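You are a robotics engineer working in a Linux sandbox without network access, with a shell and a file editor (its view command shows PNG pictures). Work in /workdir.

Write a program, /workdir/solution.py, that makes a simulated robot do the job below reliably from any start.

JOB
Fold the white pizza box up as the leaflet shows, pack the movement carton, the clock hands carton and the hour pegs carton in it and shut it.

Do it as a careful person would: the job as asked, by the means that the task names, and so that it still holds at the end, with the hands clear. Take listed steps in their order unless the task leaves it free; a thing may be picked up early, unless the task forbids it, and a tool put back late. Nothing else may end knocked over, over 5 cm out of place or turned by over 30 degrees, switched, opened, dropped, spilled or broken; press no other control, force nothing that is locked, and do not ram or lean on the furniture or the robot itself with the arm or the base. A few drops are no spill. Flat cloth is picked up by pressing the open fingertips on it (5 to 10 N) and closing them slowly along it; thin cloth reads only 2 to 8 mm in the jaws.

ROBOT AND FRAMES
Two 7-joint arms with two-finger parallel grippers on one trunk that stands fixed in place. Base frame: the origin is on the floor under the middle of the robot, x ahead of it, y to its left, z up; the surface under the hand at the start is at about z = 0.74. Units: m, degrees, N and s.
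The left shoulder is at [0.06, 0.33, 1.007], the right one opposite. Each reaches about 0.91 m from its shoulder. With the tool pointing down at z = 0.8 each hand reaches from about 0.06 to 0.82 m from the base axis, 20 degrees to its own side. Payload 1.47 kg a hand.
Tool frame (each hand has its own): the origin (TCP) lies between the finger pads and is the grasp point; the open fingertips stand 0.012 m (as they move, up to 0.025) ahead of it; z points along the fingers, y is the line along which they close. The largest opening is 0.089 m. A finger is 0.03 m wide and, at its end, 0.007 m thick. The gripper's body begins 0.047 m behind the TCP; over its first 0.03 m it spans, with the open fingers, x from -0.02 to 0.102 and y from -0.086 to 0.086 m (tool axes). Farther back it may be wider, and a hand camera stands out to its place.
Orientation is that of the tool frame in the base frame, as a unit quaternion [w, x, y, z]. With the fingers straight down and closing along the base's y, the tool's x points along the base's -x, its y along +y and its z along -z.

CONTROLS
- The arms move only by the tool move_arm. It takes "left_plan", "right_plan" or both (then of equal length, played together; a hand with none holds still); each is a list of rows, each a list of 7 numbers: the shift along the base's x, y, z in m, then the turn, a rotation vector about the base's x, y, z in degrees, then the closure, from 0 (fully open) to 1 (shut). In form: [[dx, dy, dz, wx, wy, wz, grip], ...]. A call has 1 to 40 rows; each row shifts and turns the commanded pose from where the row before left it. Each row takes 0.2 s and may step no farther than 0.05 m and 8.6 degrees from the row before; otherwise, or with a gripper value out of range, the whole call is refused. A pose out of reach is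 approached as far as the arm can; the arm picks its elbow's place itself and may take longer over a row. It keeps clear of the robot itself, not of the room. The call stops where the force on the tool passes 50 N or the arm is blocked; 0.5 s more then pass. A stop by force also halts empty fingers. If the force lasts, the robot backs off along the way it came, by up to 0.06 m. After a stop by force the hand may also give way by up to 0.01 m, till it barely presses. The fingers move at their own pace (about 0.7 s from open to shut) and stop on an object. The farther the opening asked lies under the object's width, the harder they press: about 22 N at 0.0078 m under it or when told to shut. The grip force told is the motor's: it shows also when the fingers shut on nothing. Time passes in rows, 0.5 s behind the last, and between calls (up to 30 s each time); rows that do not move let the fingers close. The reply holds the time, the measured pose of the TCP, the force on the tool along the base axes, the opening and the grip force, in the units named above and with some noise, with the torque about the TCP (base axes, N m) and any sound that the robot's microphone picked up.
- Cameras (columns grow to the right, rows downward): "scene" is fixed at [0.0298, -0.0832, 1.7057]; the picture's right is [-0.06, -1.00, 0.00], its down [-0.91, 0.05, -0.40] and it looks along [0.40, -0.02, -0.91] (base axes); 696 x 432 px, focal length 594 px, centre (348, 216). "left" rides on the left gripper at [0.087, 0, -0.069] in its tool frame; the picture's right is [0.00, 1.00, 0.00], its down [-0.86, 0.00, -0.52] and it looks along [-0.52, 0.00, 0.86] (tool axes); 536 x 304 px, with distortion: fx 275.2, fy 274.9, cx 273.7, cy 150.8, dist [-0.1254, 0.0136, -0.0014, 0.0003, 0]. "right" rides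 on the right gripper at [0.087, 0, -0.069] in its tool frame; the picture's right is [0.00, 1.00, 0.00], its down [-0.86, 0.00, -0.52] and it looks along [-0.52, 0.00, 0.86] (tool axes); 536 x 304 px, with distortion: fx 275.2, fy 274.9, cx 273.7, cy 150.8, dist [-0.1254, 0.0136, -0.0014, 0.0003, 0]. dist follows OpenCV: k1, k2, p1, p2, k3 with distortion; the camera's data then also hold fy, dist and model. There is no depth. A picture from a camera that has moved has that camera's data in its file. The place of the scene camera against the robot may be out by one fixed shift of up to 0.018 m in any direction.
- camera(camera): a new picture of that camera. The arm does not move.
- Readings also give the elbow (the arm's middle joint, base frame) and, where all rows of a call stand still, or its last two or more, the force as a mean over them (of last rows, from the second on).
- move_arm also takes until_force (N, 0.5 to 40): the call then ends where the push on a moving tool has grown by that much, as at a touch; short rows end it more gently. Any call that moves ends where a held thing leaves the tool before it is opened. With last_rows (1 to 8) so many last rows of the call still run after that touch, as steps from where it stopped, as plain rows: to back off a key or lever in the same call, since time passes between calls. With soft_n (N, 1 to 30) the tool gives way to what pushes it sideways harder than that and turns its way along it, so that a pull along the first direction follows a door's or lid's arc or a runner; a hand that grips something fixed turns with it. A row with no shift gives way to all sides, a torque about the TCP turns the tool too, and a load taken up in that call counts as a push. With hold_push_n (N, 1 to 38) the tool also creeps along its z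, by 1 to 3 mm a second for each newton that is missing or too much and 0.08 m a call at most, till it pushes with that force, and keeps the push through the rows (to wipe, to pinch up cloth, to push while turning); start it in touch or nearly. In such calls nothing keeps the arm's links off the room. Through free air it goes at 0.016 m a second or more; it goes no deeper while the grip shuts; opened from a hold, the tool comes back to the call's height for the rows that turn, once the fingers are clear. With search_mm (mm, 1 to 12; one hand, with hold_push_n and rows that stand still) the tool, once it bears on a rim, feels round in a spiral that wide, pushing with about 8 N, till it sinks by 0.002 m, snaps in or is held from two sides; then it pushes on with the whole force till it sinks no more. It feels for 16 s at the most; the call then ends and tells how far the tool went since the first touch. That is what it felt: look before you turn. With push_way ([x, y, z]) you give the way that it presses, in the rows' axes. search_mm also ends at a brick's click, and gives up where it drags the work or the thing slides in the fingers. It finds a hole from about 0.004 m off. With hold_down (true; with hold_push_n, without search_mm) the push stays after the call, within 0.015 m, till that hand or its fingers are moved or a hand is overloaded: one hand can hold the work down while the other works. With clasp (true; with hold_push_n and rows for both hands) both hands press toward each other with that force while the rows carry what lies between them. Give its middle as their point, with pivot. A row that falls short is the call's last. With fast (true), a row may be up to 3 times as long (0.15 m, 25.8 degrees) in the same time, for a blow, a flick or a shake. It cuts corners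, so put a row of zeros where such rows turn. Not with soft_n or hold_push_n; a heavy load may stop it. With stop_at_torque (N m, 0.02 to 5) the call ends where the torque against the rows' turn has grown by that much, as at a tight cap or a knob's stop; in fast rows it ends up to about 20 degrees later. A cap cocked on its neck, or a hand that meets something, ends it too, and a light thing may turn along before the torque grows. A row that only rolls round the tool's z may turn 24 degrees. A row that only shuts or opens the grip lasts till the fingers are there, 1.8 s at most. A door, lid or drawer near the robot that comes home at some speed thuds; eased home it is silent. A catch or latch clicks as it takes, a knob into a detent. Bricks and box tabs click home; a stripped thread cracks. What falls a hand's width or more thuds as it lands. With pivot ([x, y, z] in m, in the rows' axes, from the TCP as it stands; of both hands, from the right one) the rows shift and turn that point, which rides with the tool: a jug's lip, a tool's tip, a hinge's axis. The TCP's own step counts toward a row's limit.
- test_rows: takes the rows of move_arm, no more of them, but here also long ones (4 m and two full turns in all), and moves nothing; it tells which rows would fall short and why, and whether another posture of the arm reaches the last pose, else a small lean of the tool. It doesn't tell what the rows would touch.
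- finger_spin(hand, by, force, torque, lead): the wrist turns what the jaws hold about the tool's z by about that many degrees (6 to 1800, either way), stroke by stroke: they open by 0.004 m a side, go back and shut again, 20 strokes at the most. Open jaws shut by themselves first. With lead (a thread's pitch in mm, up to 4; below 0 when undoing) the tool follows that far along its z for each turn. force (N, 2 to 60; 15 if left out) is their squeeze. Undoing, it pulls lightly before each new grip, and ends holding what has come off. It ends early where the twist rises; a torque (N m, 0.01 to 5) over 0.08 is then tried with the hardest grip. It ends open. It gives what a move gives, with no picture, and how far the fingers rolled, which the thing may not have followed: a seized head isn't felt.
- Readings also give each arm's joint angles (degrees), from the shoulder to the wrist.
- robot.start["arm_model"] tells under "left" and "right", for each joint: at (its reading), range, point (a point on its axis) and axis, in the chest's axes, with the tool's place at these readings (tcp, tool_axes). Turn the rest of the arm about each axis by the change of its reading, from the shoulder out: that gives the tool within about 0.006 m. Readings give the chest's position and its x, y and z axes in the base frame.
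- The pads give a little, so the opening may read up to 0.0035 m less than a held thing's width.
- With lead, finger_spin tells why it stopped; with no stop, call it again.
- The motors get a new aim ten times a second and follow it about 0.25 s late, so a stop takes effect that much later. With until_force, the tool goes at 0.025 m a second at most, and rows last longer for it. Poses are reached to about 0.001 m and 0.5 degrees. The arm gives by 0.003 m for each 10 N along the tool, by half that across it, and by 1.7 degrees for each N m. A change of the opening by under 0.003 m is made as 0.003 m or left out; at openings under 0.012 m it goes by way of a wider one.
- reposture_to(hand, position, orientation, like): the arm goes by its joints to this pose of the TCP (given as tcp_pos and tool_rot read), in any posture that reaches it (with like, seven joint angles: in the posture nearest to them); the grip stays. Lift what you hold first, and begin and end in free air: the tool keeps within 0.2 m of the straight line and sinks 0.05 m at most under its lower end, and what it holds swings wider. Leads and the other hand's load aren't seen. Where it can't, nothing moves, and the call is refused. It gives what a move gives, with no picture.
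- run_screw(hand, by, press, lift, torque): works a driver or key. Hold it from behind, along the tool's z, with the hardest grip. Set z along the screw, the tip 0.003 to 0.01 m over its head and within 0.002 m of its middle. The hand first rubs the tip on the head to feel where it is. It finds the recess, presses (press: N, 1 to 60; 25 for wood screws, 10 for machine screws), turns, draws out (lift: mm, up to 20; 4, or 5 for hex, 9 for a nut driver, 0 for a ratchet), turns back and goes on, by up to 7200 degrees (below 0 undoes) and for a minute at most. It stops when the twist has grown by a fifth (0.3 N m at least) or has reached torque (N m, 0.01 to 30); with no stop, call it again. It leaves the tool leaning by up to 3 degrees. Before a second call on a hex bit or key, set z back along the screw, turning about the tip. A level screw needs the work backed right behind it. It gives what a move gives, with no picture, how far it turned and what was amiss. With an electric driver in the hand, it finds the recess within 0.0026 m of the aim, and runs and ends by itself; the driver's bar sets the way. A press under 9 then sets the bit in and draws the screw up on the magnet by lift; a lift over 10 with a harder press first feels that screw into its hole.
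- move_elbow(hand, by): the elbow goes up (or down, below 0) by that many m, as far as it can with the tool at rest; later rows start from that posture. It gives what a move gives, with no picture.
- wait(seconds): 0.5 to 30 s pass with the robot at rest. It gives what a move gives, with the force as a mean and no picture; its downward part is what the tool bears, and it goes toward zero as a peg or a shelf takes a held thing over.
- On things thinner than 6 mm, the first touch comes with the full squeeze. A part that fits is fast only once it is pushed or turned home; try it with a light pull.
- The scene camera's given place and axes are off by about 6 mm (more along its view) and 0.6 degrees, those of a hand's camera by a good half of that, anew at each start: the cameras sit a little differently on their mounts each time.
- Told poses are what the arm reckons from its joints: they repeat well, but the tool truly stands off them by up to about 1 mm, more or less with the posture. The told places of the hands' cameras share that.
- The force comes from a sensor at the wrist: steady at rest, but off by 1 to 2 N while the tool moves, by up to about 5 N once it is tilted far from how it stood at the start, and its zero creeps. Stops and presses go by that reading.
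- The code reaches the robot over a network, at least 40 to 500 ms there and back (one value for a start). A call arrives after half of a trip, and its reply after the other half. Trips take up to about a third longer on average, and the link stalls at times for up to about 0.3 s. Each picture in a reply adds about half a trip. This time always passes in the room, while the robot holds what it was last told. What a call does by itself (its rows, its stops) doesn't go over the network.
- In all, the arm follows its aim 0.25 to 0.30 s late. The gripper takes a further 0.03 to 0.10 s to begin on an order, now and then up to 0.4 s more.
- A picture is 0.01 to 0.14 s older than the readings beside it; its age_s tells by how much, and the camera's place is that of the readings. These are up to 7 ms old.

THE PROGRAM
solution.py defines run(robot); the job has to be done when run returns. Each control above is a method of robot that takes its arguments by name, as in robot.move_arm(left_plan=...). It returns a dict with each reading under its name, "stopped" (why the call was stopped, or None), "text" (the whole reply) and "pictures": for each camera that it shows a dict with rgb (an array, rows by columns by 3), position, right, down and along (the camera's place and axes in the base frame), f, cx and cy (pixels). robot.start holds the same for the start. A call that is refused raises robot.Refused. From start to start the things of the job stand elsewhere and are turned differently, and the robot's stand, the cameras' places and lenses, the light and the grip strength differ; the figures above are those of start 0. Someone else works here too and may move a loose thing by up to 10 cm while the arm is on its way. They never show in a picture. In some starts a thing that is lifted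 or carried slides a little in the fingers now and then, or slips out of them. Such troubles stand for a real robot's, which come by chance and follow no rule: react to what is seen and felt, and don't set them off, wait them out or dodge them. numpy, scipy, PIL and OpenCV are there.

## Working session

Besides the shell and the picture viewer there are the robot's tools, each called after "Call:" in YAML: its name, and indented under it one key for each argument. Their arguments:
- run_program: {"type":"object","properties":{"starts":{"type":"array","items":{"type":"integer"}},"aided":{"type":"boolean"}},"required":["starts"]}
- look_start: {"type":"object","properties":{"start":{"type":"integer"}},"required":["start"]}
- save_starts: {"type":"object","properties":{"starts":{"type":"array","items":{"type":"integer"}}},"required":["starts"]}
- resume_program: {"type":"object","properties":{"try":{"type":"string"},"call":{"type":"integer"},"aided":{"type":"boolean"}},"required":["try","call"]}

Start 0 reads:
time: 0.0
left_tcp_pos: [0.4302, 0.1715, 1.0472]
left_tool_rot: [0.001, 0.0, 1.0, 0.0]
left_force: [0.0, 0.0, 0.0]
left_ft_torque: [0.0, 0.0, 0.0]
left_width: 0.0888
left_grasp_force: 0.2
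left_joint angles: [39.6, -15.4, -14.4, 119.1, -3.9, 75.8, -153.3]
left_elbow: [0.046, 0.358, 1.3031]
right_tcp_pos: [0.5385, -0.1621, 0.9778]
right_tool_rot: [0.0, -0.001, 1.0, 0.0]
right_force: [0.0, 0.0, 0.0]
right_ft_torque: [0.0, 0.0, 0.0]
right_width: 0.0888
right_grasp_force: 0.0
right_joint angles: [-21.6, 9.0, 43.5, 107.0, -6.8, 66.5, -155.7]
right_elbow: [0.1511, -0.3269, 1.2901]
chest position: [0.0001, 0.0, 1.0071]
chest axes: [[1.0, 0.0004, 0.0], [-0.0004, 1.0, 0.0], [0.0, 0.0, 1.0]]
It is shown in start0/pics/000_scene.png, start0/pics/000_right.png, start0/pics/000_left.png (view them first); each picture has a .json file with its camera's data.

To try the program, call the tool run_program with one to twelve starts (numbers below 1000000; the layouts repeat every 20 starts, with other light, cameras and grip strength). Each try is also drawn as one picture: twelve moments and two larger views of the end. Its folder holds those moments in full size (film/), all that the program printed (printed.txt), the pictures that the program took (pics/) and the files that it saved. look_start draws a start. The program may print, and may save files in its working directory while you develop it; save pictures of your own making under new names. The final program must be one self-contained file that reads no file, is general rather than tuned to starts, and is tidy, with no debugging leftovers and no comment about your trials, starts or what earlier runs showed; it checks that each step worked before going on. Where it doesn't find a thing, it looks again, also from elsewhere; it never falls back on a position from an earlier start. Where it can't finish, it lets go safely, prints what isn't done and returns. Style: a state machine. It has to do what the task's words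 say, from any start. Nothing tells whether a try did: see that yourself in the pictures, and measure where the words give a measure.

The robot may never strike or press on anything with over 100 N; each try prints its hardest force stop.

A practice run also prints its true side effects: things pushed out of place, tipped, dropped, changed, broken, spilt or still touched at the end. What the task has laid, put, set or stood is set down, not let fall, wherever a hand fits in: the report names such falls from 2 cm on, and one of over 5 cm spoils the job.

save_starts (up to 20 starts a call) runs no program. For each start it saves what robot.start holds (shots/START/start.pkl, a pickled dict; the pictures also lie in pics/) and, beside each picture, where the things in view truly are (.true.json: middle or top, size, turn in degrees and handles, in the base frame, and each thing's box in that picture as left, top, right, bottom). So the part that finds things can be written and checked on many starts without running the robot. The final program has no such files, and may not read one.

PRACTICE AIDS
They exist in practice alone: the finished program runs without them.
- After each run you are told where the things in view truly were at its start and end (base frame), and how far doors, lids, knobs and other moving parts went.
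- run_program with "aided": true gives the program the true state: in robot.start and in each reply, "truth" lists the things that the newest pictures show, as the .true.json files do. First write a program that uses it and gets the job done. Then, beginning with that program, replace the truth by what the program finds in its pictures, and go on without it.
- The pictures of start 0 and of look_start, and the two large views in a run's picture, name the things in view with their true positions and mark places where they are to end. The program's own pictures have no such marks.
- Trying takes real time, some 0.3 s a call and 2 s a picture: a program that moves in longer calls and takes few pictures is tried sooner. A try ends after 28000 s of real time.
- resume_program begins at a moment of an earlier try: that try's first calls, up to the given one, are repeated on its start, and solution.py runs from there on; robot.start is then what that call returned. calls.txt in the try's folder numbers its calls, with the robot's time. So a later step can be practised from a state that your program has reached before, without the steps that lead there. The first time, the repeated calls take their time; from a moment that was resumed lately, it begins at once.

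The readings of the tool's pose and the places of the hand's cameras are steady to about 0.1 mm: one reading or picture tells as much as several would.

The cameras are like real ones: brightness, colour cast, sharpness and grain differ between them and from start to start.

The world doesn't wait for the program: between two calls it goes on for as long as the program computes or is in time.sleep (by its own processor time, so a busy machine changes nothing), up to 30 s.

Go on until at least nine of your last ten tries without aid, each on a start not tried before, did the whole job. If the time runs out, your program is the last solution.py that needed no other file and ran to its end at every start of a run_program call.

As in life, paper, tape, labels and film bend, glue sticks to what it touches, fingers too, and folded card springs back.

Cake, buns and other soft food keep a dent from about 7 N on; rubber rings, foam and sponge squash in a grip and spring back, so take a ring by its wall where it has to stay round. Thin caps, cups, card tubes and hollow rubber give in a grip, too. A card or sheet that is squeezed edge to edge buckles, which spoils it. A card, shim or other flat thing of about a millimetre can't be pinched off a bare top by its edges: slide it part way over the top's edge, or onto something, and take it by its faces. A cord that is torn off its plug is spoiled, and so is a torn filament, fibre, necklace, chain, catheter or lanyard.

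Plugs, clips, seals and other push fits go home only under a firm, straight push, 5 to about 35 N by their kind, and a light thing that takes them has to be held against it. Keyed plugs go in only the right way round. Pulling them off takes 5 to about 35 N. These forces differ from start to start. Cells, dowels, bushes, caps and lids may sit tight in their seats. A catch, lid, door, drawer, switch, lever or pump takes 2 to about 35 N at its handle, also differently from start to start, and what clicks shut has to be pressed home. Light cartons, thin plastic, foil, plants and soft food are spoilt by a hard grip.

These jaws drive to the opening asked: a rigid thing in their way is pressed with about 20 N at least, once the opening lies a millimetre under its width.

```bash
cd /workdir; ls -laR . | head -50; nproc; free -g; python3 -c "import numpy, scipy, cv2; print(numpy.__version__, scipy.__version__, cv2.__version__)"
```

```text
.:
total 16
drwxr-xr-x  4 agent agent 4096 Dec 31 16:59 .
drwxr-xr-x 22 root  root  4096 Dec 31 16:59 ..
drwxr-xr-x  2 agent agent 4096 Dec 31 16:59 pics
drwxr-xr-x  3 agent agent 4096 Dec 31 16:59 start0

./pics:
total 8
drwxr-xr-x 2 agent agent 4096 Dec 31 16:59 .
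drwxr-xr-x 4 agent agent 4096 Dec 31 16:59 ..

./start0:
total 12
drwxr-xr-x 3 agent agent 4096 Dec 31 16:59 .
drwxr-xr-x 4 agent agent 4096 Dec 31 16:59 ..
drwxr-xr-x 2 agent agent 4096 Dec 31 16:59 pics

./start0/pics:
total 840
drwxr-xr-x 2 agent agent   4096 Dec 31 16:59 .
drwxr-xr-x 3 agent agent   4096 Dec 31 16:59 ..
-rw-r--r-- 1 agent agent    274 Jan  1  1970 000_left.json
-rw-r--r-- 1 agent agent 238050 Jan  1  1970 000_left.png
-rw-r--r-- 1 agent agent    275 Jan  1  1970 000_right.json
-rw-r--r-- 1 agent agent 206688 Jan  1  1970 000_right.png
-rw-r--r-- 1 agent agent    198 Jan  1  1970 000_scene.json
-rw-r--r-- 1 agent agent 386261 Jan  1  1970 000_scene.png
2
               total        used        free      shared  buff/cache   available
Mem:               3           0           3           0           0           3
Swap:              0           0           0
2.3.5 1.16.1 4.12.0
```

View /workdir/start0/pics/000_scene.png

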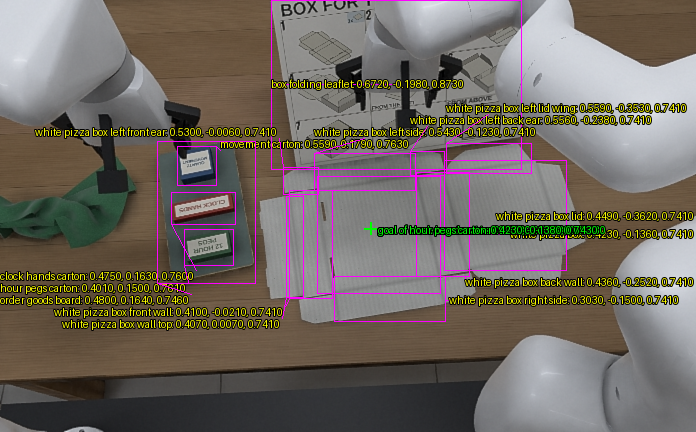

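View /workdir/start0/pics/000_right.png

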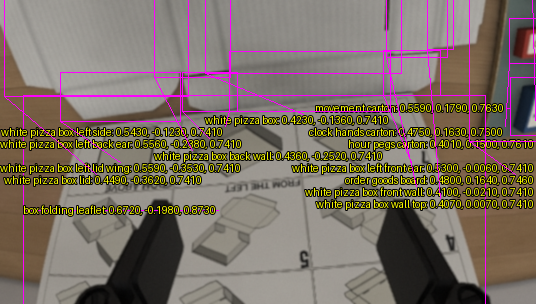

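View /workdir/start0/pics/000_left.png

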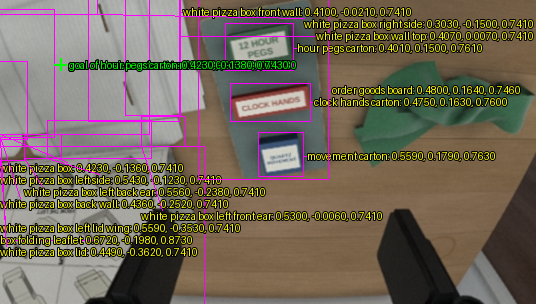

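Call:
save_starts:
  starts: [0,1,2,3,4,5,6,7,8,9,10,11,12,13,14,15,16,17,18,19]

```text
shots/0: start.pkl, pics/000_scene.true.json, pics/000_right.true.json, pics/000_left.true.json
shots/1: start.pkl, pics/000_scene.true.json, pics/000_right.true.json, pics/000_left.true.json
shots/2: start.pkl, pics/000_scene.true.json, pics/000_right.true.json, pics/000_left.true.json
shots/3: start.pkl, pics/000_scene.true.json, pics/000_right.true.json, pics/000_left.true.json
shots/4: start.pkl, pics/000_scene.true.json, pics/000_right.true.json, pics/000_left.true.json
shots/5: start.pkl, pics/000_scene.true.json, pics/000_right.true.json, pics/000_left.true.json
shots/6: start.pkl, pics/000_scene.true.json, pics/000_right.true.json, pics/000_left.true.json
shots/7: start.pkl, pics/000_scene.true.json, pics/000_right.true.json, pics/000_left.true.json
shots/8: start.pkl, pics/000_scene.true.json, pics/000_right.true.json, pics/000_left.true.json
shots/9: start.pkl, pics/000_scene.true.json, pics/000_right.true.json, pics/000_left.true.json
shots/10: start.pkl, pics/000_scene.true.json, pics/000_right.true.json, pics/000_left.true.json
shots/11: start.pkl, pics/000_scene.true.json, pics/000_right.true.json, pics/000_left.true.json
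shots/12: start.pkl, pics/000_scene.true.json, pics/000_right.true.json, pics/000_left.true.json
shots/13: start.pkl, pics/000_scene.true.json, pics/000_right.true.json, pics/000_left.true.json
shots/14: start.pkl, pics/000_scene.true.json, pics/000_right.true.json, pics/000_left.true.json
shots/15: start.pkl, pics/000_scene.true.json, pics/000_right.true.json, pics/000_left.true.json
shots/16: start.pkl, pics/000_scene.true.json, pics/000_right.true.json, pics/000_left.true.json
shots/17: start.pkl, pics/000_scene.true.json, pics/000_right.true.json, pics/000_left.true.json
shots/18: start.pkl, pics/000_scene.true.json, pics/000_right.true.json, pics/000_left.true.json
shots/19: start.pkl, pics/000_scene.true.json, pics/000_right.true.json, pics/000_left.true.json
```

```bash
cd /workdir; cat start0/pics/*.json; ls -R . | head -60
```

```text
{"position": [0.3429, 0.1718, 1.1171], "right": [-0.0008, 1.0, 0.0011], "down": [0.8553, 0.0001, 0.5181], "along": [0.5181, 0.0013, -0.8553], "f": 275.2, "cx": 273.7, "cy": 150.8, "fy": 274.9, "dist": [-0.1254, 0.0136, -0.0014, 0.0003, 0], "model": "radial", "age_s": 0.028}{"position": [0.4529, -0.1613, 1.0471], "right": [-0.0012, 1.0, 0.0009], "down": [0.8556, 0.0006, 0.5176], "along": [0.5176, 0.0014, -0.8556], "f": 275.2, "cx": 273.7, "cy": 150.8, "fy": 274.9, "dist": [-0.1254, 0.0136, -0.0014, 0.0003, 0], "model": "radial", "age_s": 0.034}{"position": [0.0298, -0.0832, 1.7057], "right": [-0.0557, -0.9984, 0.0], "down": [-0.9131, 0.051, -0.4045], "along": [0.4039, -0.0225, -0.9145], "f": 593.5, "cx": 348.0, "cy": 216.0, "age_s": 0.04}.:
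pics
shots
start0

./pics:

./shots:
0
1
10
11
12
13
14
15
16
17
18
19
2
3
4
5
6
7
8
9

./shots/0:
pics
start.pkl

./shots/0/pics:
000_left.json
000_left.png
000_left.true.json
000_right.json
000_right.png
000_right.true.json
000_scene.json
000_scene.png
000_scene.true.json

./shots/1:
pics
start.pkl

./shots/1/pics:
000_left.json
000_left.png
000_left.true.json
000_right.json
000_right.png
000_right.true.json
000_scene.json
000_scene.png
000_scene.true.json

./shots/10:
```

```bash
cd /workdir; python3 -c "
import json,pickle
d=json.load(open('shots/0/pics/000_scene.true.json'))
print(json.dumps(d)[:6000])
s=pickle.load(open('shots/0/start.pkl','rb'))
for k,v in s.items():
    if k=='pictures':
        for c,p in v.items(): print(c,{a:(b if a!='rgb' else b.shape) for a,b in p.items()})
    else: print(k,v)
"
```

```text
{"time_s": 0.0, "things": [{"name": "white pizza box", "centre": [0.423, -0.136, 0.741], "size": [0.193, 0.183, 0.003], "yaw": -174.0, "tilt": 0, "foot_top_z": [0.74, 0.743], "box": [317, 176, 440, 293]}, {"name": "movement carton", "centre": [0.559, 0.179, 0.763], "size": [0.058, 0.058, 0.022], "yaw": 100.0, "tilt": 0, "foot_top_z": [0.752, 0.774], "box": [177, 146, 216, 185]}, {"name": "white pizza box inside", "top": [0.423, -0.138, 0.743], "size": [0.166, 0.146], "yaw": -174.0}, {"name": "clock hands carton", "centre": [0.475, 0.163, 0.76], "size": [0.105, 0.032, 0.016], "yaw": 100.0, "tilt": 0, "foot_top_z": [0.752, 0.768], "box": [171, 192, 235, 224]}, {"name": "hour pegs carton", "centre": [0.401, 0.15, 0.761], "size": [0.075, 0.042, 0.018], "yaw": 100.0, "tilt": 0, "foot_top_z": [0.752, 0.77], "box": [184, 229, 233, 265]}, {"name": "box folding leaflet", "centre": [0.672, -0.198, 0.873], "size": [0.42, 0.193, 0.265], "yaw": -84.0, "tilt": 0, "foot_top_z":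 [0.74, 1.005], "box": [271, 0, 521, 169]}, {"name": "white pizza box left side", "centre": [0.543, -0.123, 0.741], "moves": "turns", "axis": [0.11, -0.99, 0.0], "pivot": [0.519, -0.125, 0.741], "now": 0.0, "shut_open": [90.0, 0.0], "box": [314, 153, 415, 190]}, {"name": "white pizza box left back ear", "centre": [0.556, -0.238, 0.741], "handles": [[0.549, -0.26, 0.741]], "moves": "turns", "axis": [-0.99, -0.11, 0.0], "pivot": [0.554, -0.21, 0.741], "now": 0.0, "shut_open": [90.0, 0.0], "box": [410, 151, 444, 175]}, {"name": "white pizza box back wall", "centre": [0.436, -0.252, 0.741], "moves": "turns", "axis": [-0.99, -0.11, 0.0], "pivot": [0.433, -0.227, 0.741], "now": -0.0, "shut_open": [90.0, 0.0], "box": [416, 172, 469, 276]}, {"name": "white pizza box left front ear", "centre": [0.53, -0.006, 0.741], "handles": [[0.518, 0.016, 0.741]], "moves": "turns", "axis": [0.99, 0.11, 0.0], "pivot": [0.534, -0.035, 0.741], "now": -0.0, "shut_open": [90.0, 0.0], "box": [283, 167, 318, 194]}, {"name": "order goods board", "centre": [0.48, 0.164, 0.746], "size": [0.14, 0.25, 0.012], "yaw": 100.0, "tilt": 0, "foot_top_z": [0.74, 0.752], "box": [157, 141, 255, 283]}, {"name": "white pizza box front wall", "centre": [0.41, -0.021, 0.741], "moves": "turns", "axis": [0.99, 0.11, 0.0], "pivot": [0.413, -0.045, 0.741], "now": -0.0, "shut_open": [90.0, 0.0], "box": [289, 190, 332, 298]}, {"name": "white pizza box left lid wing", "centre": [0.559, -0.353, 0.741], "handles": [[0.575, -0.362, 0.741]], "moves": "turns", "axis": [0.11, -0.99, 0.0], "pivot": [0.54, -0.352, 0.741], "now": 0.0, "shut_open": [90.0, 0.0], "box": [446, 143, 531, 173]}, {"name": "white pizza box wall top", "centre": [0.407, 0.007, 0.741], "moves": "turns", "axis": [0.99, 0.11, 0.0], "pivot": [0.407, 0.003, 0.741],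 "now": -0.0, "shut_open": [90.0, 0.0], "box": [286, 196, 303, 297]}, {"name": "white pizza box lid", "centre": [0.449, -0.362, 0.741], "moves": "turns", "axis": [-0.99, -0.11, 0.0], "pivot": [0.439, -0.276, 0.741], "now": 0.0, "shut_open": [90.0, 0.0], "box": [444, 160, 566, 270]}, {"name": "white pizza box right side", "centre": [0.303, -0.15, 0.741], "moves": "turns", "axis": [-0.11, 0.99, 0.0], "pivot": [0.327, -0.147, 0.741], "now": 0.0, "shut_open": [90.0, 0.0], "box": [334, 276, 445, 321]}]}
stopped None
text time: 0.0
left_tcp_pos: [0.4302, 0.1715, 1.0472]
left_tool_rot: [0.001, 0.0, 1.0, 0.0]
left_force: [0.0, 0.0, 0.0]
left_ft_torque: [0.0, 0.0, 0.0]
left_width: 0.0888
left_grasp_force: 0.2
left_joint angles: [39.6, -15.4, -14.4, 119.1, -3.9, 75.8, -153.3]
left_elbow: [0.046, 0.358, 1.3031]
right_tcp_pos: [0.5385, -0.1621, 0.9778]
right_tool_rot: [0.0, -0.001, 1.0, 0.0]
right_force: [0.0, 0.0, 0.0]
right_ft_torque: [0.0, 0.0, 0.0]
right_width: 0.0888
right_grasp_force: 0.0
right_joint angles: [-21.6, 9.0, 43.5, 107.0, -6.8, 66.5, -155.7]
right_elbow: [0.1511, -0.3269, 1.2901]
chest position: [0.0001, 0.0, 1.0071]
chest axes: [[1.0, 0.0004, 0.0], [-0.0004, 1.0, 0.0], [0.0, 0.0, 1.0]]
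time 0.0
left_tcp_pos [0.4302, 0.1715, 1.0472]
left_tool_rot [0.001, 0.0, 1.0, 0.0]
left_force [0.0, 0.0, 0.0]
left_ft_torque [0.0, 0.0, 0.0]
left_width 0.0888
left_grasp_force 0.2
left_joint angles [39.6, -15.4, -14.4, 119.1, -3.9, 75.8, -153.3]
left_elbow [0.046, 0.358, 1.3031]
right_tcp_pos [0.5385, -0.1621, 0.9778]
right_tool_rot [0.0, -0.001, 1.0, 0.0]
right_force [0.0, 0.0, 0.0]
right_ft_torque [0.0, 0.0, 0.0]
right_width 0.0888
right_grasp_force 0.0
right_joint angles [-21.6, 9.0, 43.5, 107.0, -6.8, 66.5, -155.7]
right_elbow [0.1511, -0.3269, 1.2901]
chest position [0.0001, 0.0, 1.0071]
chest axes [[1.0, 0.0004, 0.0], [-0.0004, 1.0, 0.0], [0.0, 0.0, 1.0]]
scene {'position': array([ 0.0298, -0.0832,  1.7057]), 'right': array([-0.0557, -0.9984,  0.    ]), 'down': array([-0.9131,  0.051 , -0.4045]), 'along': array([ 0.4039, -0.0225, -0.9145]), 'f': 593.5, 'cx': 348.0, 'cy': 216.0, 'age_s': 0.04, 'rgb': (432, 696, 3)}
right {'position': array([ 0.4529, -0.1613,  1.0471]), 'right': array([-1.2e-03,  1.0e+00,  9.0e-04]), 'down': array([8.556e-01, 6.000e-04, 5.176e-01]), 'along': array([ 0.5176,  0.0014, -0.8556]), 'f': 275.2, 'cx': 273.7, 'cy': 150.8, 'fy': 274.9, 'dist': array([-0.1254,  0.0136, -0.0014,  0.0003,  0.    ]), 'model': 'radial', 'age_s': 0.034, 'rgb': (304, 536, 3)}
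left {'position': array([0.3429, 0.1718, 1.1171]), 'right': array([-8.0e-04,  1.0e+00,  1.1e-03]), 'down': array([8.553e-01, 1.000e-04, 5.181e-01]), 'along': array([ 0.5181,  0.0013, -0.8553]), 'f': 275.2, 'cx': 273.7, 'cy': 150.8, 'fy': 274.9, 'dist': array([-0.1254,  0.0136, -0.0014,  0.0003,  0.    ]), 'model': 'radial', 'age_s': 0.028, 'rgb': (304, 536, 3)}
arm_model {'left': {'at': [39.6, -15.36, -14.35, 119.13, -3.92, 75.75, -153.31], 'range': [[-175.0, 175.0], [-116.0, 118.0], [-175.0, 175.0], [-3.0, 181.0], [-175.0, 175.0], [-95.0, 178.0], [-175.0, 175.0]], 'point': [[0.06, 0.33, 0.0], [0.06, 0.33, 0.0], [0.0002, 0.3795, 0.2825], [0.0463, 0.3582, 0.296], [0.3622, 0.2053, 0.287], [0.3622, 0.2053, 0.287], [0.4302, 0.1711, 0.19]], 'axis': [[0.0, 0.0, -1.0], [0.6374, 0.7705, 0.0], [0.2041, -0.1688, -0.9643], [0.4333, 0.8988, -0.0657], [-0.8661, 0.4355, 0.2452], [0.4493, 0.8934, 0.0006], [-0.001, -0.0001, 1.0]], 'slides': [False, False, False, False, False, False, False], 'tcp': [0.4304, 0.1711, 0.0402], 'tool_axes': [[-1.0, 0.0002, -0.001], [0.0002, 1.0, 0.0001], [0.001, 0.0001, -1.0]]}, 'right': {'at': [-21.56, 9.01, 43.5, 107.03, -6.77, 66.53, -155.75], 'range': [[-175.0, 175.0], [-116.0, 118.0], [-175.0, 175.0], [-3.0, 181.0], [-175.0, 175.0], [-95.0, 178.0], [-175.0, 175.0]], 'point': [[0.06, -0.33, 0.0], [0.06, -0.33, 0.0], [0.1027, -0.3469, 0.2894], [0.1509, -0.3271, 0.2834], [0.469, -0.1936, 0.2178], [0.469, -0.1936, 0.2178], [0.5384, -0.1624, 0.1208]], 'axis': [[0.0, 0.0, 1.0], [0.3675, 0.93, 0.0], [0.1456, -0.0575, 0.9877], [-0.3656, 0.9245, 0.1078], [0.8363, 0.3771, -0.3979], [-0.4112, 0.9115, -0.0004], [0.0005, -0.0002, -1.0]], 'slides': [False, False, False, False, False, False, False], 'tcp': [0.5384, -0.1624, -0.029], 'tool_axes': [[-1.0, -0.0005, -0.0005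], [-0.0005, 1.0, -0.0002], [0.0005, -0.0002, -1.0]]}}
```

```bash
cd /workdir; mkdir -p v; python3 -c "
from PIL import Image
im=Image.open('shots/0/pics/000_scene.png'); im.resize((1392,864),Image.LANCZOS).save('v/a.png')
W=Image.new('RGB',(696*3,432*4))
for i in range(12):
    W.paste(Image.open(f'shots/{i}/pics/000_scene.png'),((i%3)*696,(i//3)*432))
W.save('v/b.png')
W=Image.new('RGB',(696*3,432*3))
for i in range(12,20):
    W.paste(Image.open(f'shots/{i}/pics/000_scene.png'),(((i-12)%3)*696,((i-12)//3)*432))
W.save('v/c.png')
"
```

```text
(no output)
```

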